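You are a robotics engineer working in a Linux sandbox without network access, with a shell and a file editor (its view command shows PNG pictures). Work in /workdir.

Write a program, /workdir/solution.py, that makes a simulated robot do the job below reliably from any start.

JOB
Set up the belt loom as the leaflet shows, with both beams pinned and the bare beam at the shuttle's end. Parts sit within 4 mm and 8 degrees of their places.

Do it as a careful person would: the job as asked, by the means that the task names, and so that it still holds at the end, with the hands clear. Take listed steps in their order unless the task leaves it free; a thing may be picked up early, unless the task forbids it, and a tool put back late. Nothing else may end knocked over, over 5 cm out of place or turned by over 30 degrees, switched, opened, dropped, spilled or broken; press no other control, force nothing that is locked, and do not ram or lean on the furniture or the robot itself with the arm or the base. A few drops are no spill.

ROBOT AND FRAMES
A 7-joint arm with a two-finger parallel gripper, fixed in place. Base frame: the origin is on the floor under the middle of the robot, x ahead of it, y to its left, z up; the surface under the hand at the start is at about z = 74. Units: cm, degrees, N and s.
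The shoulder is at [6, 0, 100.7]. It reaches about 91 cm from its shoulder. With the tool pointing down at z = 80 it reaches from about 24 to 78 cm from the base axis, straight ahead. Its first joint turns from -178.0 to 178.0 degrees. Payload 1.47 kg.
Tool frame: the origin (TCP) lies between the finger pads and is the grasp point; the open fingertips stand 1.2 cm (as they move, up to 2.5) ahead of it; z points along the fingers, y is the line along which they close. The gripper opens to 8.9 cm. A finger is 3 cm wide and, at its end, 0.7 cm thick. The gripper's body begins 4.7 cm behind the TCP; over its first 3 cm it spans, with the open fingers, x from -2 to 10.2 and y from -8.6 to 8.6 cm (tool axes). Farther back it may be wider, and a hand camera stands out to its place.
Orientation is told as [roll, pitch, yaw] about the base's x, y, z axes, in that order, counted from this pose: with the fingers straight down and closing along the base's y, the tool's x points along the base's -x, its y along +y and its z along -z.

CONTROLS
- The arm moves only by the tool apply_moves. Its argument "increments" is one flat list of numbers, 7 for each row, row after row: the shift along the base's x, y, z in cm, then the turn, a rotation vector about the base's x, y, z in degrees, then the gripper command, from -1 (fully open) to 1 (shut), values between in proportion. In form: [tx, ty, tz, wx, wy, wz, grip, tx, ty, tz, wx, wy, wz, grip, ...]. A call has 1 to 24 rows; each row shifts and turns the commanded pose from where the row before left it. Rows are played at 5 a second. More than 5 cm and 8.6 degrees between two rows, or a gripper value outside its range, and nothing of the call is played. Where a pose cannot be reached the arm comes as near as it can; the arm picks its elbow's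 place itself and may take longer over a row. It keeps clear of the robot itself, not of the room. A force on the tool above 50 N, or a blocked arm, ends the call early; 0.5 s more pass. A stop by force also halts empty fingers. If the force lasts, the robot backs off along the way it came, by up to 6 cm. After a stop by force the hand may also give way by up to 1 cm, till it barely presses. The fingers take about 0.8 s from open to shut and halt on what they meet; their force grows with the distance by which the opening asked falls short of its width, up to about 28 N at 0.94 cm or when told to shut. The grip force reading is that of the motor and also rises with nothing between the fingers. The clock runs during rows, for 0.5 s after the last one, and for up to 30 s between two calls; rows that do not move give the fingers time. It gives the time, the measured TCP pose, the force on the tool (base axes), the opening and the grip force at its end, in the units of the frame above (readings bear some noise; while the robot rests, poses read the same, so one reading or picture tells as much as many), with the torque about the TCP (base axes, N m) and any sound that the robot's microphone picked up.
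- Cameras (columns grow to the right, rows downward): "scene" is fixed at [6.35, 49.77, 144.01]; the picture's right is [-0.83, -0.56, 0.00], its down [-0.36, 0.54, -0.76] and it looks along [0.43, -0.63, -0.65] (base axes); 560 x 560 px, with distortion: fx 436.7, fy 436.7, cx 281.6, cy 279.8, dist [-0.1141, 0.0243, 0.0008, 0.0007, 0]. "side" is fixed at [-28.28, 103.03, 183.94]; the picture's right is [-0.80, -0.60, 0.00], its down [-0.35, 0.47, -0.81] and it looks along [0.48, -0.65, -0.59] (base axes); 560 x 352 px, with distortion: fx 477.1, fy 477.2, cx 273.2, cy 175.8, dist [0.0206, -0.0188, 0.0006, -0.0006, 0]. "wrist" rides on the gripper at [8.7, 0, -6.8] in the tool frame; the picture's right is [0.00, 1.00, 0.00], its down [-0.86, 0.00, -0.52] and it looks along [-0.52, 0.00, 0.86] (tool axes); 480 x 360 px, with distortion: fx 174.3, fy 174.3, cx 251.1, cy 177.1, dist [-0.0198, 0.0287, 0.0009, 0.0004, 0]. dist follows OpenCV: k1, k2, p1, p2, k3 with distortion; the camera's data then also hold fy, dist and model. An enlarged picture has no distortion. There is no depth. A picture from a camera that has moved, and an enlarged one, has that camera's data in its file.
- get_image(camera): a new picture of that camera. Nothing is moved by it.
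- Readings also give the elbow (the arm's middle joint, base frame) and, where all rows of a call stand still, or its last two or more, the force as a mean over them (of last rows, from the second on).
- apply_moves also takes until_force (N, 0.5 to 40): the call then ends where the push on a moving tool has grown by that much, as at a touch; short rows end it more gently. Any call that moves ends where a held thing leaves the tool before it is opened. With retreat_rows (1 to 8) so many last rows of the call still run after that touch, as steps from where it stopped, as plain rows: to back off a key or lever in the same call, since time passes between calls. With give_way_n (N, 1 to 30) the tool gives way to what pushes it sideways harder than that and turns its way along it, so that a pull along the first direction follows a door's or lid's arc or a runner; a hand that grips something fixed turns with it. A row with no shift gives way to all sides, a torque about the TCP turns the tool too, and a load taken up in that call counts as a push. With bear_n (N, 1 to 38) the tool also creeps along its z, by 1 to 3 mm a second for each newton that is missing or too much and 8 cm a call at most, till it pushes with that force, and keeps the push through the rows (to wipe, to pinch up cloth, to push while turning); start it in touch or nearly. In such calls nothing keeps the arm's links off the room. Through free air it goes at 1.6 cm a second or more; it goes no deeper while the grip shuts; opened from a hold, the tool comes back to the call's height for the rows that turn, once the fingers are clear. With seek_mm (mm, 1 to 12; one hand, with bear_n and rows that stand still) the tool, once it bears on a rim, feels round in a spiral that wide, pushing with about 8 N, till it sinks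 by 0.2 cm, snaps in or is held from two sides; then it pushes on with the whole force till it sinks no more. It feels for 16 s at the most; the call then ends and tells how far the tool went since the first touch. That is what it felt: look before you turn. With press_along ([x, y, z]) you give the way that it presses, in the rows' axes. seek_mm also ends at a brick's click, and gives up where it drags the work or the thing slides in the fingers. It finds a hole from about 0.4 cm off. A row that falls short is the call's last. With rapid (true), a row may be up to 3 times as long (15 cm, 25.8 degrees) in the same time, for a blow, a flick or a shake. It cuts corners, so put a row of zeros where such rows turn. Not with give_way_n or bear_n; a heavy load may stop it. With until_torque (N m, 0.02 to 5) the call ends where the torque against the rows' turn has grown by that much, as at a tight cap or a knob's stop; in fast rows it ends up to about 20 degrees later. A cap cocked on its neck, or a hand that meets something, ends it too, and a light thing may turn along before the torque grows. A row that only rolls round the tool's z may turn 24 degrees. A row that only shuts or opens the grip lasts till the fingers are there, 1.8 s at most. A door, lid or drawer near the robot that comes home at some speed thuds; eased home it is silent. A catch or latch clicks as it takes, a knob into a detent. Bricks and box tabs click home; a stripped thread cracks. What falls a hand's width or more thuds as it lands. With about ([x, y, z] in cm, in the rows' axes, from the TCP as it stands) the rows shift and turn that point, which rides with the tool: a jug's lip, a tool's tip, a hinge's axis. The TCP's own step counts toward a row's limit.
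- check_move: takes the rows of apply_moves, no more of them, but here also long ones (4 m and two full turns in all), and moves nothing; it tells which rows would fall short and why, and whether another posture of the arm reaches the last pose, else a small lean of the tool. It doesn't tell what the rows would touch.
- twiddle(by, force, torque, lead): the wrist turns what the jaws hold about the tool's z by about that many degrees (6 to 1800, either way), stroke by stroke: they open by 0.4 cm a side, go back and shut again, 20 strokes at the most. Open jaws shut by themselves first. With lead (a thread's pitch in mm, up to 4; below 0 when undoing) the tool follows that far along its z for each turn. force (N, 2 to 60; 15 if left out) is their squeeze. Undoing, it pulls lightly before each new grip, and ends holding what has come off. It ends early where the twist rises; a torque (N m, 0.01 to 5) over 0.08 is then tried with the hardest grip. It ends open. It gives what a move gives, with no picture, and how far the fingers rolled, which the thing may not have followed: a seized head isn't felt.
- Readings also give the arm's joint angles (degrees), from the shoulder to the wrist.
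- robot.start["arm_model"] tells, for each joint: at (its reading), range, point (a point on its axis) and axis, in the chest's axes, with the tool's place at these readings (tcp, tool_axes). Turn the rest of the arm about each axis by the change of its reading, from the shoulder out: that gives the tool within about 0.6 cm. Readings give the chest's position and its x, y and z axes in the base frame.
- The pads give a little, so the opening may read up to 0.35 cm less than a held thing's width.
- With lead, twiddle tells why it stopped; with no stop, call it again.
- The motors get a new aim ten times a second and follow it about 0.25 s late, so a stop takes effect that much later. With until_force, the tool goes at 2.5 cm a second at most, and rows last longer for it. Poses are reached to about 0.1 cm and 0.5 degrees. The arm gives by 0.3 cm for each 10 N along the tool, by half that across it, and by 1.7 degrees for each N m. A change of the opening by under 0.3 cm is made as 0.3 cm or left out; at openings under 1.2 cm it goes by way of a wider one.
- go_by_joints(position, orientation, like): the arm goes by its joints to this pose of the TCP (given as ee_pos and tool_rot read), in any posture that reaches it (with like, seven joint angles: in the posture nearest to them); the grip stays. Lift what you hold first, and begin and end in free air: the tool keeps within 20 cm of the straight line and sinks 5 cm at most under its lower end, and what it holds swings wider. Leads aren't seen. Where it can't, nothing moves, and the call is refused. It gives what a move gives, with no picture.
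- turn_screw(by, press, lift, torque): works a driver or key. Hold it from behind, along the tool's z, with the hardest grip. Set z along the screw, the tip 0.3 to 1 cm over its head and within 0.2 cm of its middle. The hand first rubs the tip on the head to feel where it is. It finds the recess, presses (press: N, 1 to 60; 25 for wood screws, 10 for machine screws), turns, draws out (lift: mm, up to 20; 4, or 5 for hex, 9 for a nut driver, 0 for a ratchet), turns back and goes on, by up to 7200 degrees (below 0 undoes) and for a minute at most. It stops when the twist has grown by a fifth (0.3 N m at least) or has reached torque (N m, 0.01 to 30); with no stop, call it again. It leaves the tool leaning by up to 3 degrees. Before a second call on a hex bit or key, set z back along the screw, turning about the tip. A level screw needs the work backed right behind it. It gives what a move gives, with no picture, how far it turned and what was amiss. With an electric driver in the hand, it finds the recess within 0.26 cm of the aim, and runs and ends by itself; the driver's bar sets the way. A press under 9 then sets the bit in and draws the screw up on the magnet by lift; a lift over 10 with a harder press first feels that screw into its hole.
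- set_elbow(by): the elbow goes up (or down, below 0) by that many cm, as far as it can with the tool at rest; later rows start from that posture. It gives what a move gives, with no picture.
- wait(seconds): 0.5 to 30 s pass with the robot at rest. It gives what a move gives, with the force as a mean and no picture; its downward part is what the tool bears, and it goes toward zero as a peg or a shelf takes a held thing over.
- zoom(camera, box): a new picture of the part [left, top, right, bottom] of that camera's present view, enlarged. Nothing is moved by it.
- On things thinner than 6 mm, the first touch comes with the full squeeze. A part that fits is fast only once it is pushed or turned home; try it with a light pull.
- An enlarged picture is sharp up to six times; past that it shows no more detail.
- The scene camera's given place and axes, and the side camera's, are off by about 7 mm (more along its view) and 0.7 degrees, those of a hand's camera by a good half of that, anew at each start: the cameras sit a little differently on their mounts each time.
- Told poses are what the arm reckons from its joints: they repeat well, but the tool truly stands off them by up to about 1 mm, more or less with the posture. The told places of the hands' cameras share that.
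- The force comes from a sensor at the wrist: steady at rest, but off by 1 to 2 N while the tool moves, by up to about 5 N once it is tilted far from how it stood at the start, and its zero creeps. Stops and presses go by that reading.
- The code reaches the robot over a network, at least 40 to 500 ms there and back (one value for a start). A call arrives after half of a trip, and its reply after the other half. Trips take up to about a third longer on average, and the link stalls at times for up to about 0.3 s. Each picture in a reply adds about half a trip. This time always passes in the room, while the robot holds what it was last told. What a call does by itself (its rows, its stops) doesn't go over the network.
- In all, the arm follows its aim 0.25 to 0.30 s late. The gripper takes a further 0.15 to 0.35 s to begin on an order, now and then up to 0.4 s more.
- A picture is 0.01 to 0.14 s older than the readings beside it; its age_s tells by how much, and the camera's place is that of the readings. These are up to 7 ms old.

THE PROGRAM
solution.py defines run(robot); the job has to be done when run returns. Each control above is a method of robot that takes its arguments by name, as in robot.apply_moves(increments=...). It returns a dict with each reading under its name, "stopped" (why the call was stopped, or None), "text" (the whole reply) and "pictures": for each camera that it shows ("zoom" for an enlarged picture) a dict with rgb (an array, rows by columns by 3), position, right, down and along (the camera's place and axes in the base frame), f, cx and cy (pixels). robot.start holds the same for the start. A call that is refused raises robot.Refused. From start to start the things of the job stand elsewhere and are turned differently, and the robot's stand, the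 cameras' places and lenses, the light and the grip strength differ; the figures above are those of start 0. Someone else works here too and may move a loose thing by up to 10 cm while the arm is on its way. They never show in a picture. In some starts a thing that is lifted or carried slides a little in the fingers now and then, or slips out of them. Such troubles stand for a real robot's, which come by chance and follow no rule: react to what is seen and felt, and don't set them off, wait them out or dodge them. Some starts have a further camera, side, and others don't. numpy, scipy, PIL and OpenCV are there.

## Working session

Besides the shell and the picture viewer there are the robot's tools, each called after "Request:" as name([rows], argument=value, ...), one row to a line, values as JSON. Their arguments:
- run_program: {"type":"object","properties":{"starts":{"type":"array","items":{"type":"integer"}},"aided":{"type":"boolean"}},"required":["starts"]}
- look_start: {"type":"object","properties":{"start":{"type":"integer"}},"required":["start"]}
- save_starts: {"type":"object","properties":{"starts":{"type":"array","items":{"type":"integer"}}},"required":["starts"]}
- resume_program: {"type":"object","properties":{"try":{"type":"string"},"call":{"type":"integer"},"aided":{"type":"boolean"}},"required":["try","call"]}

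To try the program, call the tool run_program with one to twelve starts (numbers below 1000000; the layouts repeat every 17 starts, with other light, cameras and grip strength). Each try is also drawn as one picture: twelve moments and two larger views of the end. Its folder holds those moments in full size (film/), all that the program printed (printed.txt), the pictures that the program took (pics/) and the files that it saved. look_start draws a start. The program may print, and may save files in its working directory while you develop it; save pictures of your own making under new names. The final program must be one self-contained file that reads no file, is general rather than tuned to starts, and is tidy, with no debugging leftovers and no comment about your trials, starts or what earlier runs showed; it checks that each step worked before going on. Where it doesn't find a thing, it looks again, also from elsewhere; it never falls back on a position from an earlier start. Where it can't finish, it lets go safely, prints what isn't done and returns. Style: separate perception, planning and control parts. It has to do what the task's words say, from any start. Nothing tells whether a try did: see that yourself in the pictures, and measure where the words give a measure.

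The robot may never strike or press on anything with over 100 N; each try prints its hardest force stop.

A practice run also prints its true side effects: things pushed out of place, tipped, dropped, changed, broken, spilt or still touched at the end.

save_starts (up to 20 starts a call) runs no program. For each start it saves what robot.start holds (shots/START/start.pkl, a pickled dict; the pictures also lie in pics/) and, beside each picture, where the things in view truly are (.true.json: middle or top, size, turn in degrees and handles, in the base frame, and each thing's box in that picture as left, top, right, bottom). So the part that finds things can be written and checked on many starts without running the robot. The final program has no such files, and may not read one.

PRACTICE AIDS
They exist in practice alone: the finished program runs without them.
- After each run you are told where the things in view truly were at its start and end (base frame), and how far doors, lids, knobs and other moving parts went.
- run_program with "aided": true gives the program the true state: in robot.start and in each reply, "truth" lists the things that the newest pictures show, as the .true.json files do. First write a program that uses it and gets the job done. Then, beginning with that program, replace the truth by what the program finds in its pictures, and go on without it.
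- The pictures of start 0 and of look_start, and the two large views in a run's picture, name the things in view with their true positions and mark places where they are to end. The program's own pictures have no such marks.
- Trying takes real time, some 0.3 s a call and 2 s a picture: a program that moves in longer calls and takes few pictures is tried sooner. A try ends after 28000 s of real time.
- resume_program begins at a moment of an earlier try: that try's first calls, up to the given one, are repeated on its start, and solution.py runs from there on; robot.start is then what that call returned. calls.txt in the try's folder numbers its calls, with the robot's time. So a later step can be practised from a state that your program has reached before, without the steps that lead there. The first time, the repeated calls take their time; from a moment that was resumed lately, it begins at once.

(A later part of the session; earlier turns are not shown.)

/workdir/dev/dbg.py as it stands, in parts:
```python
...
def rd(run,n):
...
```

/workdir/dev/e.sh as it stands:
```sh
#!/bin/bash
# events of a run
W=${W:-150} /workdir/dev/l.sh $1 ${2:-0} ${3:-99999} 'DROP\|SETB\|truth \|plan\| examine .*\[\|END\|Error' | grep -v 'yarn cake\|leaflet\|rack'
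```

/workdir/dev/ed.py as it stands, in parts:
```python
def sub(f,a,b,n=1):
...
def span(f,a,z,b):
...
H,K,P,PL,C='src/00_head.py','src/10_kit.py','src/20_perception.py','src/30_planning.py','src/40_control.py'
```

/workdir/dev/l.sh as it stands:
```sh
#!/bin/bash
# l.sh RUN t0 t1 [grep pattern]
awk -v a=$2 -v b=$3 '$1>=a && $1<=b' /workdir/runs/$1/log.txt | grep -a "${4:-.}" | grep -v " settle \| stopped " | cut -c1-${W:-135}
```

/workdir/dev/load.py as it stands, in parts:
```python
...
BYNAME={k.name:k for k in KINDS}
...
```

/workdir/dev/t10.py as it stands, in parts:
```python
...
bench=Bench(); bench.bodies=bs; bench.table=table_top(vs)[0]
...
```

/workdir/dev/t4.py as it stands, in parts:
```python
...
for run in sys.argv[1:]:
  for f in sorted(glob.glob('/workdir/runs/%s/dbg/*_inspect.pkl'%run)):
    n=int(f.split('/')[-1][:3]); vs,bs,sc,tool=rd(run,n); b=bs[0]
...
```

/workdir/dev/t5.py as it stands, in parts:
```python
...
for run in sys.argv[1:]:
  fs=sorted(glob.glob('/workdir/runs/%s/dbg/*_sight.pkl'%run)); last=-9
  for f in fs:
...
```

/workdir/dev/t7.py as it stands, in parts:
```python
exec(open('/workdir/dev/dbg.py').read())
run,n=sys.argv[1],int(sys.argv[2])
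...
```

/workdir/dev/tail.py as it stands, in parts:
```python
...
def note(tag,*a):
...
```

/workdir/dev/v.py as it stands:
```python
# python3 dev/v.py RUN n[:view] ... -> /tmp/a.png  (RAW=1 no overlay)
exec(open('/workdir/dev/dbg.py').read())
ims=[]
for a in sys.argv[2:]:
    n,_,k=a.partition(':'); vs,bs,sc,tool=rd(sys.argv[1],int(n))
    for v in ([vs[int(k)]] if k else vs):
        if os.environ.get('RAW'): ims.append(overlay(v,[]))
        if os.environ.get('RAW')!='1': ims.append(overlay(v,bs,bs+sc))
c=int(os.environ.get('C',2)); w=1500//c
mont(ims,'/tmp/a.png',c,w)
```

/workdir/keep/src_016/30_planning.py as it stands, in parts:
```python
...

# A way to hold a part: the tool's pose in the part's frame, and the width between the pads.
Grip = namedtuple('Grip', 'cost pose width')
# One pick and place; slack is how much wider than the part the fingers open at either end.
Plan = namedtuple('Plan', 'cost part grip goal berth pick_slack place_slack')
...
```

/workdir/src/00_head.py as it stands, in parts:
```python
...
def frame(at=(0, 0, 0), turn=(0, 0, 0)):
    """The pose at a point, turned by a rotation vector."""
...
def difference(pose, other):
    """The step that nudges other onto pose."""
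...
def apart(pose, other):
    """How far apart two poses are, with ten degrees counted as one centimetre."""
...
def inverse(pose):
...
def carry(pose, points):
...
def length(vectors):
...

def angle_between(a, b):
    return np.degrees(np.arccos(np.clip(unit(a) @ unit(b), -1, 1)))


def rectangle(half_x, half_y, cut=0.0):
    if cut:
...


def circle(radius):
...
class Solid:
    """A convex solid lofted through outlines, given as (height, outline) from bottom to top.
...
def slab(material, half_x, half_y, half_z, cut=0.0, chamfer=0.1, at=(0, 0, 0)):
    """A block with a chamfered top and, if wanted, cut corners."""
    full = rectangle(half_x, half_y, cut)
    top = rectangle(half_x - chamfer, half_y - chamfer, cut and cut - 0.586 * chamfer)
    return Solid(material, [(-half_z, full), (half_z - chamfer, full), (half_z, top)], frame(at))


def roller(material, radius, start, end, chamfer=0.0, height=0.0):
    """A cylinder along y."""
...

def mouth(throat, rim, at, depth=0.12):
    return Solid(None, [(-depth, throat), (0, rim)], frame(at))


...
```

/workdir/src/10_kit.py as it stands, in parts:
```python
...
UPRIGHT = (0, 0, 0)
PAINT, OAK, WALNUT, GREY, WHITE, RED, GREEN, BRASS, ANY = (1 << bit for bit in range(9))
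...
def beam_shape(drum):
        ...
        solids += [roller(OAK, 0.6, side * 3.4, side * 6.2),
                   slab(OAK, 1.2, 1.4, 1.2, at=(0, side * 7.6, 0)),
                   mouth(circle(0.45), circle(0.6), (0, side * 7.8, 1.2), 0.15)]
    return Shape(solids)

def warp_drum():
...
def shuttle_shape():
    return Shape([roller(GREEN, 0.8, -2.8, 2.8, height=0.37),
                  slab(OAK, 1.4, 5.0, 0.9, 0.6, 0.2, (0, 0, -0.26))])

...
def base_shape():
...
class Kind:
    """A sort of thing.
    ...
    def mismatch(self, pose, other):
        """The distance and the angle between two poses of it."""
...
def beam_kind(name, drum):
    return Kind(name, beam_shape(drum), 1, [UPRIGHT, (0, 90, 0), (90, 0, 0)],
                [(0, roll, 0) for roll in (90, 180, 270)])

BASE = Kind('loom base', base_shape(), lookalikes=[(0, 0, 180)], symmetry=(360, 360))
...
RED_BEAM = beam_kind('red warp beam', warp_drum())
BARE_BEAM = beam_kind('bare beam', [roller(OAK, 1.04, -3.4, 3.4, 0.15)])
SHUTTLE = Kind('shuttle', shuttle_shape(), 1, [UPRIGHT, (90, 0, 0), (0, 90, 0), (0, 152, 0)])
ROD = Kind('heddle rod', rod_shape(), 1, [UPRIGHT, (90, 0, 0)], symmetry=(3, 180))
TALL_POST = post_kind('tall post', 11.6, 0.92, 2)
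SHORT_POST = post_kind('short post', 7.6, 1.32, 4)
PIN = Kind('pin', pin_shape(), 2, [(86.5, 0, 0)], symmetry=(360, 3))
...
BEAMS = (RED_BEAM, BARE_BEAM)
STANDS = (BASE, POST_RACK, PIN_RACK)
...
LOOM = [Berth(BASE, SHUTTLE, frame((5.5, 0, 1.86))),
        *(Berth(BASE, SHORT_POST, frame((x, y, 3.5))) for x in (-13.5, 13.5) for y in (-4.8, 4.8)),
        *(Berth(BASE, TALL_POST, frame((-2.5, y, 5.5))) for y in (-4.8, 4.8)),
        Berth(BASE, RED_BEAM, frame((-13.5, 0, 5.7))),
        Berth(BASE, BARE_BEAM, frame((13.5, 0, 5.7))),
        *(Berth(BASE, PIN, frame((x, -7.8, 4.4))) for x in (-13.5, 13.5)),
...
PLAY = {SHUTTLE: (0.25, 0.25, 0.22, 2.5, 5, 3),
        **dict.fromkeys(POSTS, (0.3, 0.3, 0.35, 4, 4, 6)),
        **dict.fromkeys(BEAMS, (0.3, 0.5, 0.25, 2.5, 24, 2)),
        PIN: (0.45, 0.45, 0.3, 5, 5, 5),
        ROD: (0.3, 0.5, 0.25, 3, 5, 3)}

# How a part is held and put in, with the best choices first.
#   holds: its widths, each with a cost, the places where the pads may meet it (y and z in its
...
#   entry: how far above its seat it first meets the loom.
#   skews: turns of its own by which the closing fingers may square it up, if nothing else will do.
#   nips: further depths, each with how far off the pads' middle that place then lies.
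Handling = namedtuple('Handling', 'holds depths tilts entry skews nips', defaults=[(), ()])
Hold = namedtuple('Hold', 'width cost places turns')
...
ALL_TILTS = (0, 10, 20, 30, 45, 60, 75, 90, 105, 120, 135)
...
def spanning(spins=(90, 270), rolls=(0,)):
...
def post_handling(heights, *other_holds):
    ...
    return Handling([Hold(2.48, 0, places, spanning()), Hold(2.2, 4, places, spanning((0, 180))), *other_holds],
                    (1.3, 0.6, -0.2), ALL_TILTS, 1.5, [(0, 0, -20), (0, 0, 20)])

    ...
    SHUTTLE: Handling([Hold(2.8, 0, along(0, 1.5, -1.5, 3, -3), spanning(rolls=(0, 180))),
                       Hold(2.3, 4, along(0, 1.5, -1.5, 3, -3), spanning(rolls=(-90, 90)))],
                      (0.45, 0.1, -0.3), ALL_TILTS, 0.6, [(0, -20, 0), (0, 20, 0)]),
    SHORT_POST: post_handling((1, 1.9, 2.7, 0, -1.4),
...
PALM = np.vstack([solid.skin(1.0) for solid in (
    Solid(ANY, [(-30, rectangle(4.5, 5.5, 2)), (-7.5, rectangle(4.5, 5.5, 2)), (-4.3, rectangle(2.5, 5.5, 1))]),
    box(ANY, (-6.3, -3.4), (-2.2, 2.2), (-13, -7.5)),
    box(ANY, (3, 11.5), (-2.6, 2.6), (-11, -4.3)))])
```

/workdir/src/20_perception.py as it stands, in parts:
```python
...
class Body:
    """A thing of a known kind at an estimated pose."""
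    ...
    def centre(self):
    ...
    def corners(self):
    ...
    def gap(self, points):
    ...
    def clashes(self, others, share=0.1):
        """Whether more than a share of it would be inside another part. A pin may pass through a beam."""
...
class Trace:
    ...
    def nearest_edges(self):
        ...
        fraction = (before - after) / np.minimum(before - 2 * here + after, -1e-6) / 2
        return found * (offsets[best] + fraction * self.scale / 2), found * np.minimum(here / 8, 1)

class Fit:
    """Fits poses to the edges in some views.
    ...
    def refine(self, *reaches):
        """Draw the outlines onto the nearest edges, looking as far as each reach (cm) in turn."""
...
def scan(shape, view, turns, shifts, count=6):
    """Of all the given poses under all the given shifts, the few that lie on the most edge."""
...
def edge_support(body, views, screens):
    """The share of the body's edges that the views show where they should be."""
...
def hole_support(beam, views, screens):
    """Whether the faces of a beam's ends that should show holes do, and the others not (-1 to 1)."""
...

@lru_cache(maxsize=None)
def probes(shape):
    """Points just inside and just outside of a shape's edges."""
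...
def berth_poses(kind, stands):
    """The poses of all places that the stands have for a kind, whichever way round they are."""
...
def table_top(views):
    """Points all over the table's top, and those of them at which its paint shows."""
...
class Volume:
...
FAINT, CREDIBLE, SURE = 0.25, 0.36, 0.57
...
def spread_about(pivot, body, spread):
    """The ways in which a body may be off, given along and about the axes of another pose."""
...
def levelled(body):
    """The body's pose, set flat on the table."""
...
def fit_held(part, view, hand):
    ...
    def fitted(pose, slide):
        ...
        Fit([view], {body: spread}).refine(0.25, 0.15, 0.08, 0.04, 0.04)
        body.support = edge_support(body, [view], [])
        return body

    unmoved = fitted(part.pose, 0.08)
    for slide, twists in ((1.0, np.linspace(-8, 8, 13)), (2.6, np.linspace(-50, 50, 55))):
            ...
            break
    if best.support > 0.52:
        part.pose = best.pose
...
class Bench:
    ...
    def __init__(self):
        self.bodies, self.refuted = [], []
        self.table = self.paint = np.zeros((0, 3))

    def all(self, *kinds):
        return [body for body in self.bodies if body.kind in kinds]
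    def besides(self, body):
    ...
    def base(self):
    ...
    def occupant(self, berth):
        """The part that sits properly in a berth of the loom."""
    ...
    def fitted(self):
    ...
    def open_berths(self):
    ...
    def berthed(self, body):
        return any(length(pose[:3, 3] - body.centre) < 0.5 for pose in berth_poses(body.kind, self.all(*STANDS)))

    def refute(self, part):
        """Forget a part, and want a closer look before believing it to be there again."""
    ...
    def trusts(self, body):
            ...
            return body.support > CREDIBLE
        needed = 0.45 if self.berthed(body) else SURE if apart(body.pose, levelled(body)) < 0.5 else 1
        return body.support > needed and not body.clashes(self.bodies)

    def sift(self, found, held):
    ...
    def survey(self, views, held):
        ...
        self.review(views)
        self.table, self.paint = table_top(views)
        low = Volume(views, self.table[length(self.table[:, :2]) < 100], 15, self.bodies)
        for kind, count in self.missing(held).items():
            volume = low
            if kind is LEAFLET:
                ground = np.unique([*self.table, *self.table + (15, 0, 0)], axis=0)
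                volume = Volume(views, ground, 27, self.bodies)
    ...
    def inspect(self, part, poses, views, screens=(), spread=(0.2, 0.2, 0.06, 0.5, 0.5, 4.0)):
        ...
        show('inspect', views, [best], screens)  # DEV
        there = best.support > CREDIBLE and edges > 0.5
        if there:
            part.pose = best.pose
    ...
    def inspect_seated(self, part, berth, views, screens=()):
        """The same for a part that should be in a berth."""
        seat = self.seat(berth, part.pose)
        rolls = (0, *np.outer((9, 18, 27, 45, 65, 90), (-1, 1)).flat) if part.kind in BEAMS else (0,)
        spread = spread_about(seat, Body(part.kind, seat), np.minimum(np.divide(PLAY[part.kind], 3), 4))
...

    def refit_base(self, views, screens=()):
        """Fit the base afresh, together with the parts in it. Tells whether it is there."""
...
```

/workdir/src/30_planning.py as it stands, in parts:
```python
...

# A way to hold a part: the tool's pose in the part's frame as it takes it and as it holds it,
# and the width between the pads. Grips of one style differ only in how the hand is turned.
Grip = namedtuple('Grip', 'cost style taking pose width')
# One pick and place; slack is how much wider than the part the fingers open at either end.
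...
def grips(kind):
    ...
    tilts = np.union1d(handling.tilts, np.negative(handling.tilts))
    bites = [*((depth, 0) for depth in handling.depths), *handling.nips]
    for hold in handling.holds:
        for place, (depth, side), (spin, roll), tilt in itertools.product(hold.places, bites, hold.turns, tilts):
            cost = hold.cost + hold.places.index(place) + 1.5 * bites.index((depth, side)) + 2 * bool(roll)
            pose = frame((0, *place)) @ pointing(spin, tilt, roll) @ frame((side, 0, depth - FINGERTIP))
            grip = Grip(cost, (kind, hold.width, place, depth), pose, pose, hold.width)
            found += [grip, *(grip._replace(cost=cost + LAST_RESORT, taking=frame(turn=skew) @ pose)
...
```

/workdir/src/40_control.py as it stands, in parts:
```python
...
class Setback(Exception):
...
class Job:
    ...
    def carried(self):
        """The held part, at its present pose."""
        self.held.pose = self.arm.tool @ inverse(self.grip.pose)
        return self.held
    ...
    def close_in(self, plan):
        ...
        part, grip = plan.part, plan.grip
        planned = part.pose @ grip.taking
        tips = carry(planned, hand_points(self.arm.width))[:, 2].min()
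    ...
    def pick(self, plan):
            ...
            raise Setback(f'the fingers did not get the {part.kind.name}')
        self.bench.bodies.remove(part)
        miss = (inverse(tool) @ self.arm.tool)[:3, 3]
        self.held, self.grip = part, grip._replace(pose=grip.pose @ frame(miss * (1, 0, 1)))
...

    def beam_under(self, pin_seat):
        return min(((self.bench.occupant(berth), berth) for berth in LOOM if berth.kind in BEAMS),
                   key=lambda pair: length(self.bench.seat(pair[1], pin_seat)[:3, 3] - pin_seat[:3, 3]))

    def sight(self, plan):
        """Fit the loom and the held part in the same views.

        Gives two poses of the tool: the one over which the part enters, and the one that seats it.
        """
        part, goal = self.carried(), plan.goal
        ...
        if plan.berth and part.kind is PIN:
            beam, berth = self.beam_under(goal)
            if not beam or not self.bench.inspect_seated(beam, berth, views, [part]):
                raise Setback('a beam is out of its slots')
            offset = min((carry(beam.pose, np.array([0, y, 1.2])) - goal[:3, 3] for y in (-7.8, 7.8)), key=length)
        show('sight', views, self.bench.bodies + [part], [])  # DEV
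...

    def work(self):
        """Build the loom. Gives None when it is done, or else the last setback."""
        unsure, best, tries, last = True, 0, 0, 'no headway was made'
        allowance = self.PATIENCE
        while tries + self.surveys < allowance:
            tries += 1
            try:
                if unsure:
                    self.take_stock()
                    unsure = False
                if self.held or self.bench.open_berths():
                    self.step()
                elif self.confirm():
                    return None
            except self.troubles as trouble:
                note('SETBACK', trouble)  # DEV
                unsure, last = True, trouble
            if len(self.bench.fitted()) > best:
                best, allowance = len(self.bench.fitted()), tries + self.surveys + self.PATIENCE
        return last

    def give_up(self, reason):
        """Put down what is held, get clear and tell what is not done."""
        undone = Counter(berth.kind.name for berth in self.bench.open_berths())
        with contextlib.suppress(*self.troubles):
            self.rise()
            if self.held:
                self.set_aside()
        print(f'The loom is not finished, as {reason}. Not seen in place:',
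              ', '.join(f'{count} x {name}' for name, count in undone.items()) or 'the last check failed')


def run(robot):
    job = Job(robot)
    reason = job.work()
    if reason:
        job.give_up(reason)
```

```bash
cd /workdir && grep -n -A1 -E "inspect (bare|red)" runs/034_start62/log.txt | cut -c1-120 | grep -v '^--' | head -24; grep -E "truth (bare|red)" runs/034_start62/log.txt runs/034_start66/log.txt; ls runs/034_start62
```

```text
731:640 inspect red warp beam [60.60 -17.62 75.21|0.0 -0.3 -86.5] (0.03 0.02 -0.00 0.21 1.36 179.97) 0.79 0.85
732-640 show 52 inspect
737:642 inspect red warp beam [60.59 -17.63 75.22|0.1 -0.1 -86.5] (-0.02 -0.01 0.01 0.13 -0.49 -179.96) 0.77 0.85
738-642 show 53 inspect
775:670 inspect red warp beam [55.46 18.08 81.00|0.1 -1.1 -91.4] (-0.00 0.01 0.03 0.09 -1.91 -179.89) 0.84 0.86
776-670 show 56 inspect
784:679 inspect bare beam [60.24 -22.86 75.20|0.1 -0.5 -86.8] (0.01 -0.00 -0.06 -0.21 2.15 179.98) 0.83 0.84
785-679 show 57 inspect
790:680 inspect bare beam [60.23 -22.80 75.18|0.0 0.2 93.2] (-0.01 0.05 -0.02 0.35 0.09 0.00) 0.84 0.85
791-680 show 58 inspect
811:735 inspect bare beam [56.62 -20.12 75.21|0.1 0.1 -101.2] (-0.04 0.04 0.00 0.18 0.05 0.02) 0.87 0.88
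812-735 show 60 inspect
817:737 inspect bare beam [56.65 -20.13 75.18|0.0 0.2 -101.2] (0.03 -0.01 -0.03 0.10 0.04 0.01) 0.86 0.88
818-737 show 61 inspect
855:765 inspect bare beam [54.76 -8.84 80.94|0.1 14.5 88.5] (-0.04 0.09 -0.06 0.93 22.43 178.32) 0.81 0.81
856-765 show 64 inspect
934:855 inspect red warp beam [55.43 18.11 81.00|0.6 1.5 88.8] (-0.01 -0.01 -0.03 -1.00 -4.01 -179.75) 0.80 0.82
935-855 show 71 inspect
956:859 inspect red warp beam [55.46 18.11 81.00|0.6 1.1 88.8] (-0.00 0.00 0.02 0.44 -0.03 0.05) 0.84 0.86
957-859 show 73 inspect
977:866 inspect red warp beam [55.45 18.10 81.01|0.1 -1.4 -91.4] (-0.01 -0.01 0.02 0.89 3.86 179.73) 0.84 0.86
978-866 show 75 inspect
1018:900 inspect bare beam [54.69 -8.82 80.99|0.1 -11.3 -91.4] (0.01 0.01 -0.02 -0.91 -40.07 -175.40) 0.76 0.77
1019-900 show 79 inspect
runs/034_start62/log.txt:490 truth red yarn cake (88.00 58.00 77.00) -90.00 0
runs/034_start62/log.txt:670 truth red warp beam (55.40 18.10 81.00) -91.00 1
runs/034_start62/log.txt:700 truth bare beam (56.60 -20.10 75.20) 79.00 180
runs/034_start62/log.txt:765 truth bare beam (54.70 -8.80 81.00) 88.00 165
runs/034_start66/log.txt:538 truth red warp beam (51.00 -8.10 75.20) 110.00 90
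runs/034_start66/log.txt:1038 truth red warp beam (33.00 36.50 83.00) 0.00 90
runs/034_start66/log.txt:1084 truth red warp beam (31.90 3.60 81.00) -151.00 179
runs/034_start66/log.txt:1115 truth bare beam (57.90 2.40 75.20) -49.00 0
runs/034_start66/log.txt:1187 truth bare beam (55.60 16.40 81.00) -151.00 1
calls.txt
dbg
film
film.png
log.txt
pics
printed.txt
solution.py
```

```bash
cd /workdir && RAW=1 C=3 python3 dev/v.py 034_start62 57 60 64:0
```

```text
(no output)
```

View /tmp/a.png

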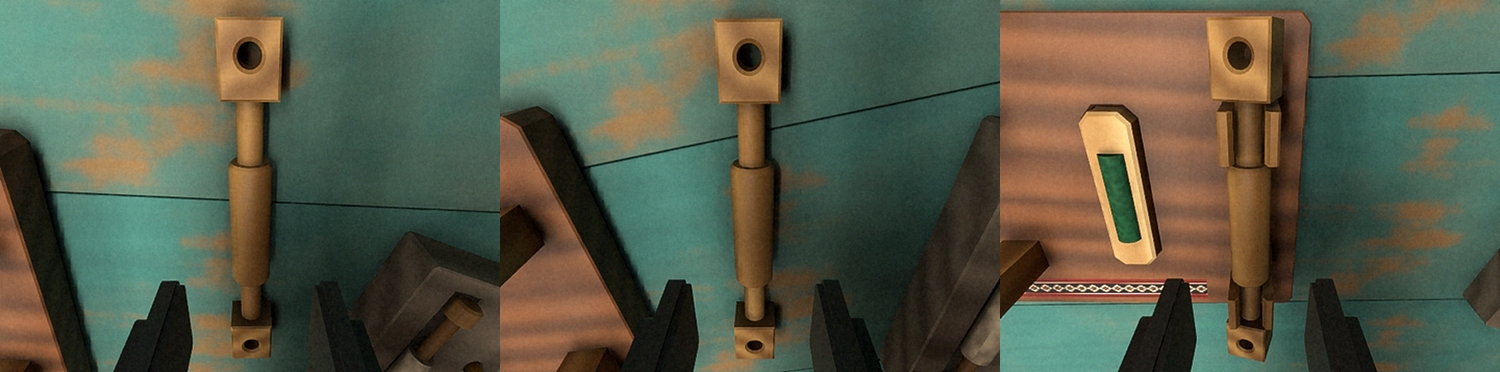

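```bash
cd /workdir && for r in runs/0[23]*_*; do awk -v r=$(basename $r) '/==== plan/{p=$0; c=0; for(i=4;i<9;i++) if($i+0>0){c=$i;break}} /^[0-9]+ shut/{ if(c>39 && p!~/shuttle/){split(p,a,"["); print r,a[1],"->",$3}}' $r/log.txt 2>/dev/null; done; cat > /tmp/h.py <<'E'
exec(open('/workdir/dev/dbg.py').read())
def slab(material, half_x, half_y, half_z, cut=0.0, chamfer=0.1, at=(0, 0, 0)):
    full = rectangle(half_x, half_y, cut)
    top = rectangle(half_x - chamfer, half_y - chamfer, cut and cut - 0.586 * chamfer)
    return Solid(material, [(-half_z, top),(chamfer-half_z, full), (half_z - chamfer, full), (half_z, top)], frame(at))
NEW={SHUTTLE:Kind('s',shuttle_shape()),BASE:Kind('b',base_shape()),RED_BEAM:beam_kind('r',warp_drum()),BARE_BEAM:beam_kind('bare beam', [roller(OAK, 1.04, -3.4, 3.4, 0.15)])}
res={}
for run in sorted(glob.glob('/workdir/runs/03[34]_*')):
    r=os.path.basename(run)
    for f in sorted(glob.glob(run+'/dbg/*_inspect.pkl'))+sorted(glob.glob(run+'/dbg/*_sight.pkl'))[:3]:
        n=int(os.path.basename(f)[:3]); d=pickle.load(open(f,'rb'))
        k=BYNAME[d['bodies'][0][0]]
        if k not in NEW or len(res.get(k.name,[]))>40: continue
        vs,bs,sc,tool=rd(r,n); row=[]
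        if k is BASE: sc=bs[1:]
        for kk in (k,NEW[k]):
            b=Body(kk,bs[0].pose); Fit(vs,{b:(.2,.2,.2,.5,.5,2)},sc).refine(.2,.1,.05,.05); row+=[edge_support(b,vs,sc),b.centre[2]]
        res.setdefault(k.name,[]).append(row)
for k,v in res.items(): print(k,len(v),np.mean(v,0).round(3),np.std(v,0).round(3))
E
python3 /tmp/h.py
```

```text
028_start59 717 ==== plan pin 0.00  -> 1.59
028_start59 771 ==== plan pin 0.00  -> 1.59
028_start59 813 ==== plan pin 0.00  -> 1.59
028_start59 862 ==== plan pin 0.00  -> 1.59
028_start59 949 ==== plan pin 45.11  -> 0.00
028_start59 1148 ==== plan pin 45.91  -> 0.00
028_start59 1452 ==== plan pin 48.33  -> 0.00
028_start59 1938 ==== plan pin 52.32  -> 0.00
029_start59 718 ==== plan pin 0.00  -> 1.59
029_start59 789 ==== plan pin 0.00  -> 1.59
030_start59 717 ==== plan pin 0.00  -> 1.55
030_start59 791 ==== plan pin 0.00  -> 1.59
032_start80 778 ==== plan bare beam 94.81  -> 2.41
033_start61 1129 ==== plan pin 0.00  -> 1.56
033_start61 1199 ==== plan pin 0.00  -> 1.56
033_start61 1244 ==== plan pin 40.78  -> 0.76
033_start65 908 ==== plan pin 0.00  -> 1.55
033_start65 958 ==== plan pin 0.00  -> 1.60
033_start65 1109 ==== plan pin 84.75  -> 0.00
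033_start65 1343 ==== plan pin 85.55  -> 0.00
033_start65 1630 ==== plan pin 87.95  -> 0.00
033_start65 1804 ==== plan pin 91.95  -> 0.00
033_start65 1876 ==== plan pin 97.56  -> 0.00
033_start65 1996 ==== plan pin 104.75  -> 0.00
033_start71 872 ==== plan pin 46.77  -> 0.00
033_start71 950 ==== plan pin 43.50  -> 1.60
033_start72 1012 ==== plan short post 0.00  -> 2.47
033_start72 1062 ==== plan short post 0.00  -> 2.47
033_start72 1764 ==== plan pin 0.00  -> 1.56
034_start62 765 ==== plan pin 0.00  -> 1.55
034_start62 829 ==== plan pin 0.00  -> 1.55
034_start66 185 ==== plan short post 0.00  -> 2.47
034_start66 1187 ==== plan pin 0.00  -> 1.60
034_start66 1232 ==== plan pin 0.00  -> 1.60
034_start67 244 ==== plan short post 0.00  -> 2.48
034_start67 907 ==== plan red warp beam 41.00  -> 2.41
034_start67 1463 ==== plan pin 0.00  -> 1.58
034_start69 373 ==== plan short post 0.00  -> 2.48
034_start69 1071 ==== plan pin 0.00  -> 1.56
shuttle 41 [ 0.78  77.081  0.788 77.125] [0.142 1.487 0.141 1.498]
red warp beam 41 [ 0.823 78.384  0.826 78.387] [0.034 2.767 0.033 2.77 ]
bare beam 41 [ 0.771 78.761  0.774 78.769] [0.045 2.816 0.047 2.819]
loom base 36 [ 0.673 75.305  0.67  75.305] [0.279 0.041 0.279 0.042]
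```

```bash
cd /workdir && dev/e.sh 033_start65 900 1400 | cut -c1-170; dev/e.sh 033_start71 780 1000 | cut -c1-170; dev/e.sh 033_start61 1190 1300 | cut -c1-170
```

```text
908 truth bare beam (33.20 -2.90 81.00) -173.00 15
908 ==== plan pin 0.00 [49.70 -38.65 84.34|-179.9 0.1 78.2] [59.16 8.03 85.25|179.9 0.0 126.6] 2.00 2.00 True
958 truth brass pin (59.30 8.00 79.70) -67.00 1
958 ==== plan pin 0.00 [44.60 -35.49 84.42|179.9 0.0 -60.4] [32.35 4.87 85.13|-180.0 -0.1 36.6] 2.00 2.00 True
977 DROP pin 0.90
979 SETBACK the pin slipped out of the fingers
985 truth brass pin (35.20 2.70 77.20) 162.00 87
1003 SETBACK no way was found to fit the pin
1056 SETBACK no way was found to fit the pin
1109 ==== plan pin 84.75 [36.90 4.89 79.72|165.0 -2.7 -112.8] [36.62 34.38 77.09|180.0 -3.5 -45.0] 0.80 2.00 False
1155 SETBACK the fingers did not get the pin
1181 SETBACK no way was found to fit the pin
1233 SETBACK no way was found to fit the pin
1289 SETBACK no way was found to fit the pin
1343 ==== plan pin 85.55 [36.82 4.90 79.69|165.0 -2.7 -112.0] [35.62 35.38 77.09|180.0 -3.5 -45.0] 0.80 2.00 False
1386 SETBACK the fingers did not get the pin
800 truth brass pin (36.60 -6.80 79.70) -57.00 2
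800 ==== plan pin 1.72 [69.11 -36.39 84.40|179.5 -10.3 -35.4] [63.48 -1.51 85.21|-180.0 -10.0 -139.1] 2.00 2.00 True
807 truth unwrapped soap (107.00 -48.00 76.30) 95.00 0
826 DROP pin 1.03
829 SETBACK the pin slipped out of the fingers
836 truth brass pin (57.90 4.00 77.20) 122.00 86
872 examine pin [57.65 4.94 77.32|86.7 0.0 -160.4] 0.34 [57.94 4.11 77.27|86.7 0.0 -159.9] 0.69 0.75
872 ==== plan pin 46.77 [57.35 3.74 79.77|-165.0 3.3 -69.9] [42.50 -27.84 77.24|180.0 3.5 90.0] 0.80 2.00 False
904 SETBACK the fingers did not get the pin
911 truth brass pin (58.50 4.20 77.20) -166.00 87
950 examine pin [58.49 4.38 77.26|86.6 -0.0 -162.9] 0.48 [58.50 4.30 77.28|86.5 -0.0 -162.8] 0.70 0.76
950 ==== plan pin 43.50 [57.03 7.05 79.69|-165.0 3.5 -72.8] [46.00 -25.55 77.14|180.0 3.5 90.0] 0.80 2.00 False
998 truth brass pin (45.80 -22.50 74.60) -2.00 86
998 ==== plan pin 13.27 [45.81 -26.75 76.91|180.0 26.5 -90.7] [63.53 -3.72 83.97|180.0 -60.0 100.8] 2.00 2.00 True
1199 examine pin [65.40 16.74 74.60|86.5 0.0 -0.1] 0.53 [65.43 16.74 74.68|86.4 0.0 -1.1] 0.48 0.57
1199 ==== plan pin 0.00 [42.82 -42.76 84.40|179.7 -0.6 -79.1] [51.25 16.25 85.15|179.9 -0.0 -52.3] 2.00 2.00 True
1244 truth brass pin (51.30 16.30 79.70) -98.00 1
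1244 ==== plan pin 40.78 [65.43 16.88 76.98|180.0 -3.6 -91.1] [34.14 48.50 76.94|180.0 -3.5 180.0] 2.00 2.00 False
1276 SETBACK the pin slipped out of the fingers
1284 truth brass pin (59.20 19.50 74.60) 142.00 86
```

```bash
cd /workdir && cat dev/ed.py && cat > /tmp/e.py <<'E'
exec(open('/workdir/dev/ed.py').read())
span(H,'def angle_between','def rectangle','')
sub(H,'''    """A block with a chamfered top and, if wanted, cut corners."""
    full = rectangle(half_x, half_y, cut)
    top = rectangle(half_x - chamfer, half_y - chamfer, cut and cut - 0.586 * chamfer)
    return Solid(material, [(-half_z, full), (half_z - chamfer, full), (half_z, top)], frame(at))
''','''    """A block with a chamfered top and bottom and, if wanted, cut corners."""
    full = rectangle(half_x, half_y, cut)
    face = rectangle(half_x - chamfer, half_y - chamfer, cut and cut - 0.586 * chamfer)
    outlines = [(-half_z, face), (chamfer - half_z, full), (half_z - chamfer, full), (half_z, face)]
    return Solid(material, outlines, frame(at))
''')
sub(H,'''def mouth(throat, rim, at, depth=0.12):
    return Solid(None, [(-depth, throat), (0, rim)], frame(at))''','''def mouth(throat, rim, at, depth=0.12, turn=(0, 0, 0)):
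    return Solid(None, [(-depth, throat), (0, rim)], frame(at, turn))''')
sub(K,'''                   mouth(circle(0.45), circle(0.6), (0, side * 7.8, 1.2), 0.15)]''','''                   mouth(circle(0.45), circle(0.6), (0, side * 7.8, 1.2), 0.15),
                   mouth(circle(0.45), circle(0.6), (0, side * 7.8, -1.2), 0.15, (0, 180, 0))]''')
sub(K,'''[UPRIGHT, (0, 90, 0), (90, 0, 0)],
                [(0, roll, 0) for roll in (90, 180, 270)])''','''[UPRIGHT, (0, 90, 0), (90, 0, 0)], [(0, 90, 0)], (180, 180))''')
sub(K,'''#   skews: turns of its own by which the closing fingers may square it up, if nothing else will do.
''','')
sub(K,"entry skews nips', defaults=[(), ()])","entry nips', defaults=[()])")
sub(K,", 1.5, [(0, 0, -20), (0, 0, 20)])",", 1.5)")
sub(K,'''spanning(rolls=(-90, 90)))],
                      (0.45, 0.1, -0.3), ALL_TILTS, 0.6, [(0, -20, 0), (0, 20, 0)]),''','''spanning(rolls=(-90, 90))),
                       Hold(3.13, 8, [(y, -0.26) for y in (0, 1.5, -1.5, 3, -3)], spanning(rolls=(-153, 153)))],
                      (0.45, 0.1, -0.3), ALL_TILTS, 0.6),''')
sub(PL,'''# A way to hold a part: the tool's pose in the part's frame as it takes it and as it holds it,
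# and the width between the pads. Grips of one style differ only in how the hand is turned.
Grip = namedtuple('Grip', 'cost style taking pose width')''','''# A way to hold a part: the tool's pose in the part's frame, and the width between the pads.
# Grips of one style differ only in how the hand is turned.
Grip = namedtuple('Grip', 'cost style pose width')''')
span(PL,'            grip = Grip(cost, (kind','    return found','''            found.append(Grip(cost, (kind, hold.width, place, depth), pose, hold.width))
''')
sub(PL,'grip.taking','grip.pose',0); sub(C,'grip.taking','grip.pose',0)
E
python3 /tmp/e.py; grep -n "angle_between\|taking" src/* dev/*.py | head
```

```text
def sub(f,a,b,n=1):
    f='/workdir/'+f; s=open(f).read(); assert s.count(a)>=1,('missing',a[:60]); assert n!=1 or s.count(a)==1,('many',a[:60]); open(f,'w').write(s.replace(a,b))
def span(f,a,z,b):
    f='/workdir/'+f; s=open(f).read(); i=s.index(a); j=s.index(z,i+1) if z else len(s); open(f,'w').write(s[:i]+b+s[j:])
H,K,P,PL,C='src/00_head.py','src/10_kit.py','src/20_perception.py','src/30_planning.py','src/40_control.py'
dev/t10.py:14:    if p.cost>5 or not p.berth: print(p.part.kind.name,'%.1f'%p.cost,fmt(p.part.pose),fmt(p.part.pose@p.grip.taking@FINGERS_DOWN.T),'->',fmt(p.goal),fmt(p.goal@p.grip.pose@FINGERS_DOWN.T),p.grip.style[1:],p.berth is not None,'%.0fs'%(time.time()-t))
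```

```bash
cd /workdir && sed -i 's/grip.taking/grip.pose/' dev/t10.py && cat > /tmp/e.py <<'E'
exec(open('/workdir/dev/ed.py').read())
span(K,'# How a part is held and put in','@lru_cache(maxsize=None)\ndef fingers','''# A width of a part that the fingers can span, with the best choices first.
#   places: where the pads may meet it (y and z in its own frame).
#   turns: the turns of the hand that span it (about z, then about y).
#   depths: how far the fingertips may reach past that place.
#   nips: further depths, each with how far off the pads' middle that place then lies.
Hold = namedtuple('Hold', 'width cost places turns depths nips', defaults=[()])
# How a part is held and put in.
#   tilts: how the hand may lean about the closing line.
#   entry: how far above its seat it first meets the loom.
Handling = namedtuple('Handling', 'holds tilts entry')
LAST_RESORT = 40
SLIGHT_TILTS = (0, 8, 16, 24, 32, 45, 58)
ALL_TILTS = (0, 10, 20, 30, 45, 60, 75, 90, 105, 120, 135)


def along(*places, height=0):
    return [(y, height) for y in places]


def spanning(spins=(90, 270), rolls=(0,)):
    return list(itertools.product(spins, rolls))


def shuttle_handling():
    places, depths = (0, 1.5, -1.5, 3, -3), (0.45, 0.1, -0.3)
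    diagonal = Hold(3.13, 8, along(*places, height=-0.26), spanning(rolls=(-153, 153)), (0.7, 0.4, 0.1))
    return Handling([Hold(2.8, 0, along(*places), spanning(rolls=(0, 180)), depths),
                     Hold(2.3, 4, along(*places), spanning(rolls=(-90, 90)), depths), diagonal], ALL_TILTS, 0.6)


def post_handling(heights, span=None):
    places, depths = [(0, z) for z in heights], (1.3, 0.6, -0.2)
    holds = [Hold(2.48, 0, places, spanning(), depths), Hold(2.2, 4, places, spanning((0, 180)), depths)]
    if span:
        holds.append(Hold(span, LAST_RESORT, along(0), spanning(range(0, 360, 90), (-90, 90)), depths))
    return Handling(holds, ALL_TILTS, 1.5)


def beam_handling(width):
    depths = (0.85, 0.4, 0.15)
    return Handling([Hold(width, 0, along(0, 1.8, -1.8), spanning(rolls=range(-135, 136, 15)), depths),
                     Hold(2.4, LAST_RESORT, along(7.6, -7.6), spanning(rolls=(-90, 0, 90)), depths)],
                    SLIGHT_TILTS, 2.8)


def pin_handling():
    turns = spanning(range(0, 360, 15))
    return Handling([Hold(width, cost, places, turns, (0.2,), [(0.45, -1.05), (0.45, 1.05)])
                     for width, cost, places in ((1.6, 0, [(0, 3.2)]), (0.8, LAST_RESORT, [(0, 0), (0, -2.5)]))],
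                    ALL_TILTS, 6.8)


def rod_handling():
    return Handling([Hold(1.44, cost, places, spanning(rolls=range(-180, 180, 15)), (0.55, 0.3, 0.05))
                     for cost, places in ((0, along(0, 1.5, -1.5)), (LAST_RESORT, along(3, -3, 6.75, -6.75)))],
                    SLIGHT_TILTS, 2.5)


HANDLING = {SHUTTLE: shuttle_handling(),
            SHORT_POST: post_handling((1, 1.9, 2.7, 0, -1.4), 7.6),
            TALL_POST: post_handling((3, 3.9, 4.7, 1.5, -1, -3.4)),
            RED_BEAM: beam_handling(2.24),
            BARE_BEAM: beam_handling(2.08),
            PIN: pin_handling(),
            ROD: rod_handling()}


''')
sub(PL,'''    bites = [*((depth, 0) for depth in handling.depths), *handling.nips]
    for hold in handling.holds:
''','''    for hold in handling.holds:
        bites = [*((depth, 0) for depth in hold.depths), *hold.nips]
''')
# perception
span(P,'    unmoved = fitted(part.pose, 0.08)','    if best.support > 0.52','''    best = unmoved = fitted(part.pose, 0.08)
    for slide, twists, margin in ((1.0, np.linspace(-8, 8, 13), 0.02), (2.6, np.linspace(-50, 50, 55), 0.08)):
        steps = np.arange(-slide, slide, 0.1)
        shifts = np.array(list(itertools.product(steps, [0], steps))) @ pads[:3, :3].T
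        turns = [pads @ frame(turn=(0, twist, 0)) @ inverse(pads) @ unmoved.pose for twist in twists]
        slid = max((fitted(pose, 0.4) for pose in scan(part.shape, view, turns, shifts)),
                   key=lambda body: body.support, default=unmoved)
        note('held', difference(inverse(hand.pose) @ unmoved.pose, inverse(hand.pose) @ part.pose), unmoved.support, difference(inverse(hand.pose) @ slid.pose, inverse(hand.pose) @ part.pose)[::2], slid.support)  # DEV
        if slid.support > best.support + margin:
            best = slid
        if best.support > 0.6 and length(best.centre - part.centre) < 0.3:
            break
''')
sub(P,'''        body.support = edge_support(body, [view], [])
''','''        body.support = edge_support(body, [view], []) * (body.gap(carry(hand.pose, PALM)).min() > -0.3)
''')
sub(P,'''        return any(length(pose[:3, 3] - body.centre) < 0.5 for pose in berth_poses(body.kind, self.all(*STANDS)))
''','''        return any(np.all(np.less(body.kind.mismatch(pose, body.pose), (0.5, 20)))
                   for pose in berth_poses(body.kind, self.all(*STANDS)))
''')
sub(P,'''        needed = 0.45 if self.berthed(body) else SURE if apart(body.pose, levelled(body)) < 0.5 else 1
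        return body.support > needed and not body.clashes(self.bodies)
''','''        laid_out = self.untouched and apart(body.pose, levelled(body)) < 0.5
        needed = 0.45 if self.berthed(body) else SURE if laid_out else 1
        return body.support > needed and not body.clashes(self.bodies)
''')
sub(P,'''        self.table = self.paint = np.zeros((0, 3))
''','''        self.table = self.paint = np.zeros((0, 3))
        self.untouched = True
''')
sub(P,'''    def refute(self, part):''','''    def take(self, part):
        self.bodies.remove(part)
        self.untouched = False

    def refute(self, part):''')
sub(C,'''        self.bench.bodies.remove(part)
        miss =''','''        self.bench.take(part)
        miss =''')
sub(P,'''        self.table, self.paint = table_top(views)
''','''        table, self.paint = table_top(views)
        self.table = max(table, self.table, key=len)
''')
sub(P,"np.unique([*self.table, *self.table + (15, 0, 0)], axis=0)","np.unique(np.vstack([self.table, self.table + (15, 0, 0)]), axis=0)")
sub(P,"there = best.support > CREDIBLE and edges > 0.5\n","there = edges > (0.5 if best.support > CREDIBLE else 0.7 if best.support else 1)\n")
span(P,'        rolls = (0, *np.outer((9, 18','    def refit_base','''        rolls = (0, *np.outer((9, 18, 27, 40), (-1, 1)).flat) if part.kind in BEAMS else (0,)
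        spread = spread_about(seat, Body(part.kind, seat), np.minimum(np.divide(PLAY[part.kind], 3), 4))
        poses = [*(seat @ frame(turn=(0, roll, 0)) for roll in rolls), part.pose]
        there = self.inspect(part, poses, views, screens, spread)
        if there and part.kind in BEAMS and hole_support(part, views, [*self.besides(part), *screens]) < -0.5:
            part.pose = part.pose @ frame(turn=(0, 90, 0))
        return there

''')
# control
span(C,'    def beam_under','    def sight','''    def beam_under(self, pin_seat):
        """The beam that a pin goes through, and its berth."""
        berth = min((berth for berth in LOOM if berth.kind in BEAMS),
                    key=lambda berth: length((self.bench.base.pose @ berth.pose - pin_seat)[:3, 3]))
        if not self.bench.occupant(berth):
            raise Setback(f'the {berth.kind.name} is out of its place')
        return self.bench.occupant(berth), berth

''')
sub(C,'''            beam, berth = self.beam_under(goal)
            if not beam or not self.bench.inspect_seated(beam, berth, views, [part]):
                raise Setback('a beam is out of its slots')
''','''            if not self.bench.inspect_seated(*self.beam_under(goal), views, [part]):
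                raise Setback('a beam is out of its slots')
            beam, _ = self.beam_under(goal)
''')
span(C,'    def work(self):',None,'''    def work(self):
        """Build the loom. Raises the last setback if no headway is made for too long."""
        unsure, best, tries, last = True, 0, 0, Setback('no headway was made')
        allowance = self.PATIENCE
        while tries + self.surveys < allowance:
            tries += 1
            try:
                if unsure:
                    self.take_stock()
                    unsure = False
                if self.held or self.bench.open_berths():
                    self.step()
                elif self.confirm():
                    return
            except self.troubles as trouble:
                note('SETBACK', trouble)  # DEV
                unsure, last = True, trouble
            if len(self.bench.fitted()) > best:
                best, allowance = len(self.bench.fitted()), tries + self.surveys + self.PATIENCE
        raise last

    def give_up(self, reason):
        """Put down what is held, get clear and tell what is not done."""
        undone = Counter(berth.kind.name for berth in self.bench.open_berths())
        with contextlib.suppress(*self.troubles):
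            self.rise()
            if self.held:
                self.set_aside()
        print(f'The loom is not finished ({reason}). Not seen in place:',
              ', '.join(f'{count} x {name}' for name, count in undone.items()) or 'the last check failed')


def run(robot):
    job = Job(robot)
    try:
        job.work()
    except Exception as trouble:
        traceback.print_exc(file=_log)  # DEV
        job.give_up(trouble)
''')
E
python3 /tmp/e.py && cat dev/t10.py && time python3 dev/t10.py 034_start68 14 && time python3 dev/t1.py 26 31
```

```text
# offline: survey pkl + given extra bodies -> plan to the end
exec(open('/workdir/dev/dbg.py').read())
run,n=sys.argv[1],int(sys.argv[2])
vs,bs,sc,tool=rd(run,n)
st=pickle.load(open('/workdir/shots/%d/start.pkl'%(int(run.split('start')[1])%17),'rb'))
bench=Bench(); bench.bodies=bs; bench.table=table_top(vs)[0]
for a in sys.argv[3:]:
    k,p=a.split('='); p=list(map(float,p.split(','))); bench.bodies=[b for b in bench.bodies if b.kind.name!=k or (support(b,vs,bs)>.56 and length(b.centre-p[:3])>3) or b in bench.fitted()]; bench.bodies.append(Body(BYNAME[k],frame(p[:3],Rotation.from_euler('xyz',p[3:],degrees=True).as_rotvec(degrees=True))))
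pl=Planner(Linkage(st),bench); print([k.name for k in bench.missing(None)])
for i in range(16):
    if not bench.open_berths(): break
    t=time.time(); p=pl.next_move(True)
    if p is NO_PLAN: print('NONE',pl.due_berths()[0].kind.name,'%.0fs'%(time.time()-t)); break
    if p.cost>5 or not p.berth: print(p.part.kind.name,'%.1f'%p.cost,fmt(p.part.pose),fmt(p.part.pose@p.grip.pose@FINGERS_DOWN.T),'->',fmt(p.goal),fmt(p.goal@p.grip.pose@FINGERS_DOWN.T),p.grip.style[1:],p.berth is not None,'%.0fs'%(time.time()-t))
    p.part.pose=p.goal
[]
shuttle 25.4 [37.55 -29.46 75.07|179.8 28.2 162.2] [37.08 -30.42 77.12|-1.4 -30.2 73.0] -> [39.00 34.00 79.00|-90.0 0.0 -135.0] [38.25 35.91 80.05|0.0 60.0 108.0] (3.13, (0, -0.26), 0.4) False 8s
shuttle 17.6 [39.00 34.00 79.00|-90.0 0.0 -135.0] [40.71 32.29 80.40|-0.0 60.0 -45.0] -> [42.86 -11.92 77.14|-0.0 0.0 -6.2] [42.71 -13.31 79.57|0.0 -30.0 83.8] (2.8, (0, 0), -0.3) True 1s
26 True LEAD short post 0.85 [62.61 32.00 75.15|90.0 0.1 164.2] LEAD short post 0.85 [62.61 32.00 75.16|89.9 0.3 164.2] loom  0.51 leafl 0.83 post  0.61 pin r 0.76 red w 0.79 bare  0.75 shutt 0.77 heddl 0.75 tall  0.78 tall  0.76 short 0.79 short 0.78 short 0.72 pin 0.82 pin 0.72 ['short post'] 35s
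31 True LEAD shuttle 0.49 [42.25 21.63 75.21|0.3 -0.0 93.2] LEAD shuttle 0.48 [42.25 21.63 75.23|0.5 -0.1 93.2] LEAD shuttle 0.35 [34.54 34.40 79.55|90.1 -0.0 -96.1] LEAD shuttle 0.34 [44.56 16.70 75.30|178.0 1.5 -61.9] LEAD shuttle 0.33 [61.45 21.75 77.84|179.6 -28.2 2.9] LEAD shuttle 0.33 [46.67 17.73 75.36|179.6 0.3 116.9] LEAD shuttle 0.30 [44.46 17.00 75.02|179.7 27.4 -62.1] LEAD shuttle 0.29 [44.41 16.94 75.04|179.6 27.6 -66.3] LEAD short post 0.67 [45.67 17.24 75.36|18.4 -89.7 7.6] LEAD short post 0.46 [31.38 19.73 77.85|0.3 -0.1 21.0] LEAD short post 0.45 [43.37 21.62 75.13|91.1 0.5 94.3] LEAD short post 0.67 [45.67 17.24 75.38|37.3 -89.4 -11.2] LEAD short post 0.29 [41.10 20.89 75.07|168.5 -89.5 176.8] LEAD short post 0.25 [60.88 21.63 80.52|0.0 -0.1 114.4] loom  0.35 ERR 0.12 179.5 t0 leafl 0.71 post  0.55 pin r 0.68 red w 0.61 bare  0.66 heddl 0.74 tall  0.70 tall  0.63 short 0.61 short 0.57 pin 0.61 pin 0.59 ['shuttle', 'short post'] 88s
real	0m14.641s
user	0m14.279s
sys	0m0.294s

real	2m3.618s
user	2m2.336s
sys	0m1.030s
```

```bash
cd /workdir && cat > /tmp/e.py <<'E'
exec(open('/workdir/dev/ed.py').read())
sub(H,'''chamfer=0.1, at=(0, 0, 0)):
    """A block with a chamfered top and bottom and, if wanted, cut corners."""''','''chamfer=0.1, at=(0, 0, 0), both_sides=False):
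    """A block that is chamfered on top or on both sides and, if wanted, has its corners cut."""''')
sub(H,'''    outlines = [(-half_z, face), (chamfer - half_z, full), (half_z - chamfer, full), (half_z, face)]
    return Solid(material, outlines, frame(at))''','''    bottom = [(-half_z, face), (chamfer - half_z, full)] if both_sides else [(-half_z, full)]
    return Solid(material, [*bottom, (half_z - chamfer, full), (half_z, face)], frame(at))''')
sub(K,"0.6, 0.2, (0, 0, -0.26))","0.6, 0.2, (0, 0, -0.26), both_sides=True)")
E
python3 /tmp/e.py; (python3 dev/t1.py 26 31 > /tmp/o1 &  sleep 5; sed -i 's/at=(0, side \* 7.6, 0))/at=(0, side * 7.6, 0), both_sides=True)/' src/10_kit.py; python3 dev/t1.py 26 31 >/tmp/o2; wait); cat /tmp/o1 /tmp/o2
```

```text
26 True LEAD short post 0.85 [62.62 32.00 75.15|89.9 0.2 164.2] LEAD short post 0.85 [62.61 32.00 75.16|89.9 0.3 164.2] loom  0.50 leafl 0.83 post  0.60 pin r 0.76 red w 0.79 bare  0.75 shutt 0.78 heddl 0.75 tall  0.78 tall  0.76 short 0.79 short 0.78 short 0.72 pin 0.81 pin 0.72 ['short post'] 35s
31 True LEAD shuttle 0.48 [42.26 21.62 75.22|0.3 -0.0 93.2] LEAD shuttle 0.48 [42.26 21.62 75.23|0.6 -0.0 93.2] LEAD shuttle 0.35 [34.54 34.38 79.53|90.1 0.1 -96.0] LEAD shuttle 0.34 [44.56 16.68 75.30|176.9 0.8 -61.4] LEAD shuttle 0.33 [60.60 22.14 77.79|180.0 -27.6 -177.1] LEAD shuttle 0.33 [46.68 17.73 75.36|179.6 0.2 117.0] LEAD shuttle 0.30 [44.46 17.01 75.04|179.6 27.4 -62.4] LEAD shuttle 0.29 [44.41 16.94 75.05|179.6 27.6 -66.2] LEAD short post 0.67 [45.68 17.23 75.37|17.9 -89.7 8.2] LEAD short post 0.46 [31.39 19.72 77.83|0.3 -0.1 20.9] LEAD short post 0.46 [43.37 21.62 75.13|91.1 0.6 94.3] LEAD short post 0.67 [45.68 17.23 75.39|33.7 -89.5 -7.6] LEAD short post 0.29 [41.12 20.89 75.08|166.1 -89.5 179.3] loom  0.35 leafl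 0.72 post  0.54 pin r 0.68 red w 0.60 bare  0.65 heddl 0.71 ERR 0.38 0.3 t0 tall  0.71 tall  0.63 short 0.61 short 0.58 pin 0.63 pin 0.59 ['shuttle', 'short post'] 88s
26 True LEAD short post 0.85 [62.62 32.00 75.15|89.9 0.2 164.2] LEAD short post 0.85 [62.61 32.00 75.16|89.9 0.3 164.2] loom  0.50 leafl 0.83 post  0.60 pin r 0.76 red w 0.80 bare  0.75 shutt 0.78 heddl 0.75 tall  0.78 tall  0.76 short 0.79 short 0.78 short 0.72 pin 0.81 pin 0.72 ['short post'] 35s
31 True LEAD shuttle 0.48 [42.26 21.62 75.22|0.3 -0.0 93.2] LEAD shuttle 0.48 [42.26 21.62 75.23|0.6 -0.0 93.2] LEAD shuttle 0.35 [34.54 34.38 79.53|90.1 0.1 -96.0] LEAD shuttle 0.34 [44.56 16.68 75.30|176.9 0.8 -61.4] LEAD shuttle 0.33 [60.60 22.14 77.79|180.0 -27.6 -177.1] LEAD shuttle 0.33 [46.68 17.73 75.36|179.6 0.2 117.0] LEAD shuttle 0.30 [44.46 17.01 75.04|179.6 27.4 -62.4] LEAD shuttle 0.29 [44.41 16.94 75.05|179.6 27.6 -66.2] LEAD short post 0.67 [45.68 17.23 75.37|17.9 -89.7 8.2] LEAD short post 0.46 [31.39 19.72 77.83|0.3 -0.1 20.9] LEAD short post 0.46 [43.37 21.62 75.13|91.1 0.6 94.3] LEAD short post 0.67 [45.68 17.23 75.39|33.7 -89.5 -7.6] LEAD short post 0.29 [41.12 20.89 75.08|166.1 -89.5 179.3] loom  0.35 leafl 0.72 post  0.54 pin r 0.68 red w 0.61 bare  0.66 heddl 0.71 ERR 0.38 0.3 t0 tall  0.71 tall  0.63 short 0.61 short 0.58 pin 0.63 pin 0.59 ['shuttle', 'short post'] 89s
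```

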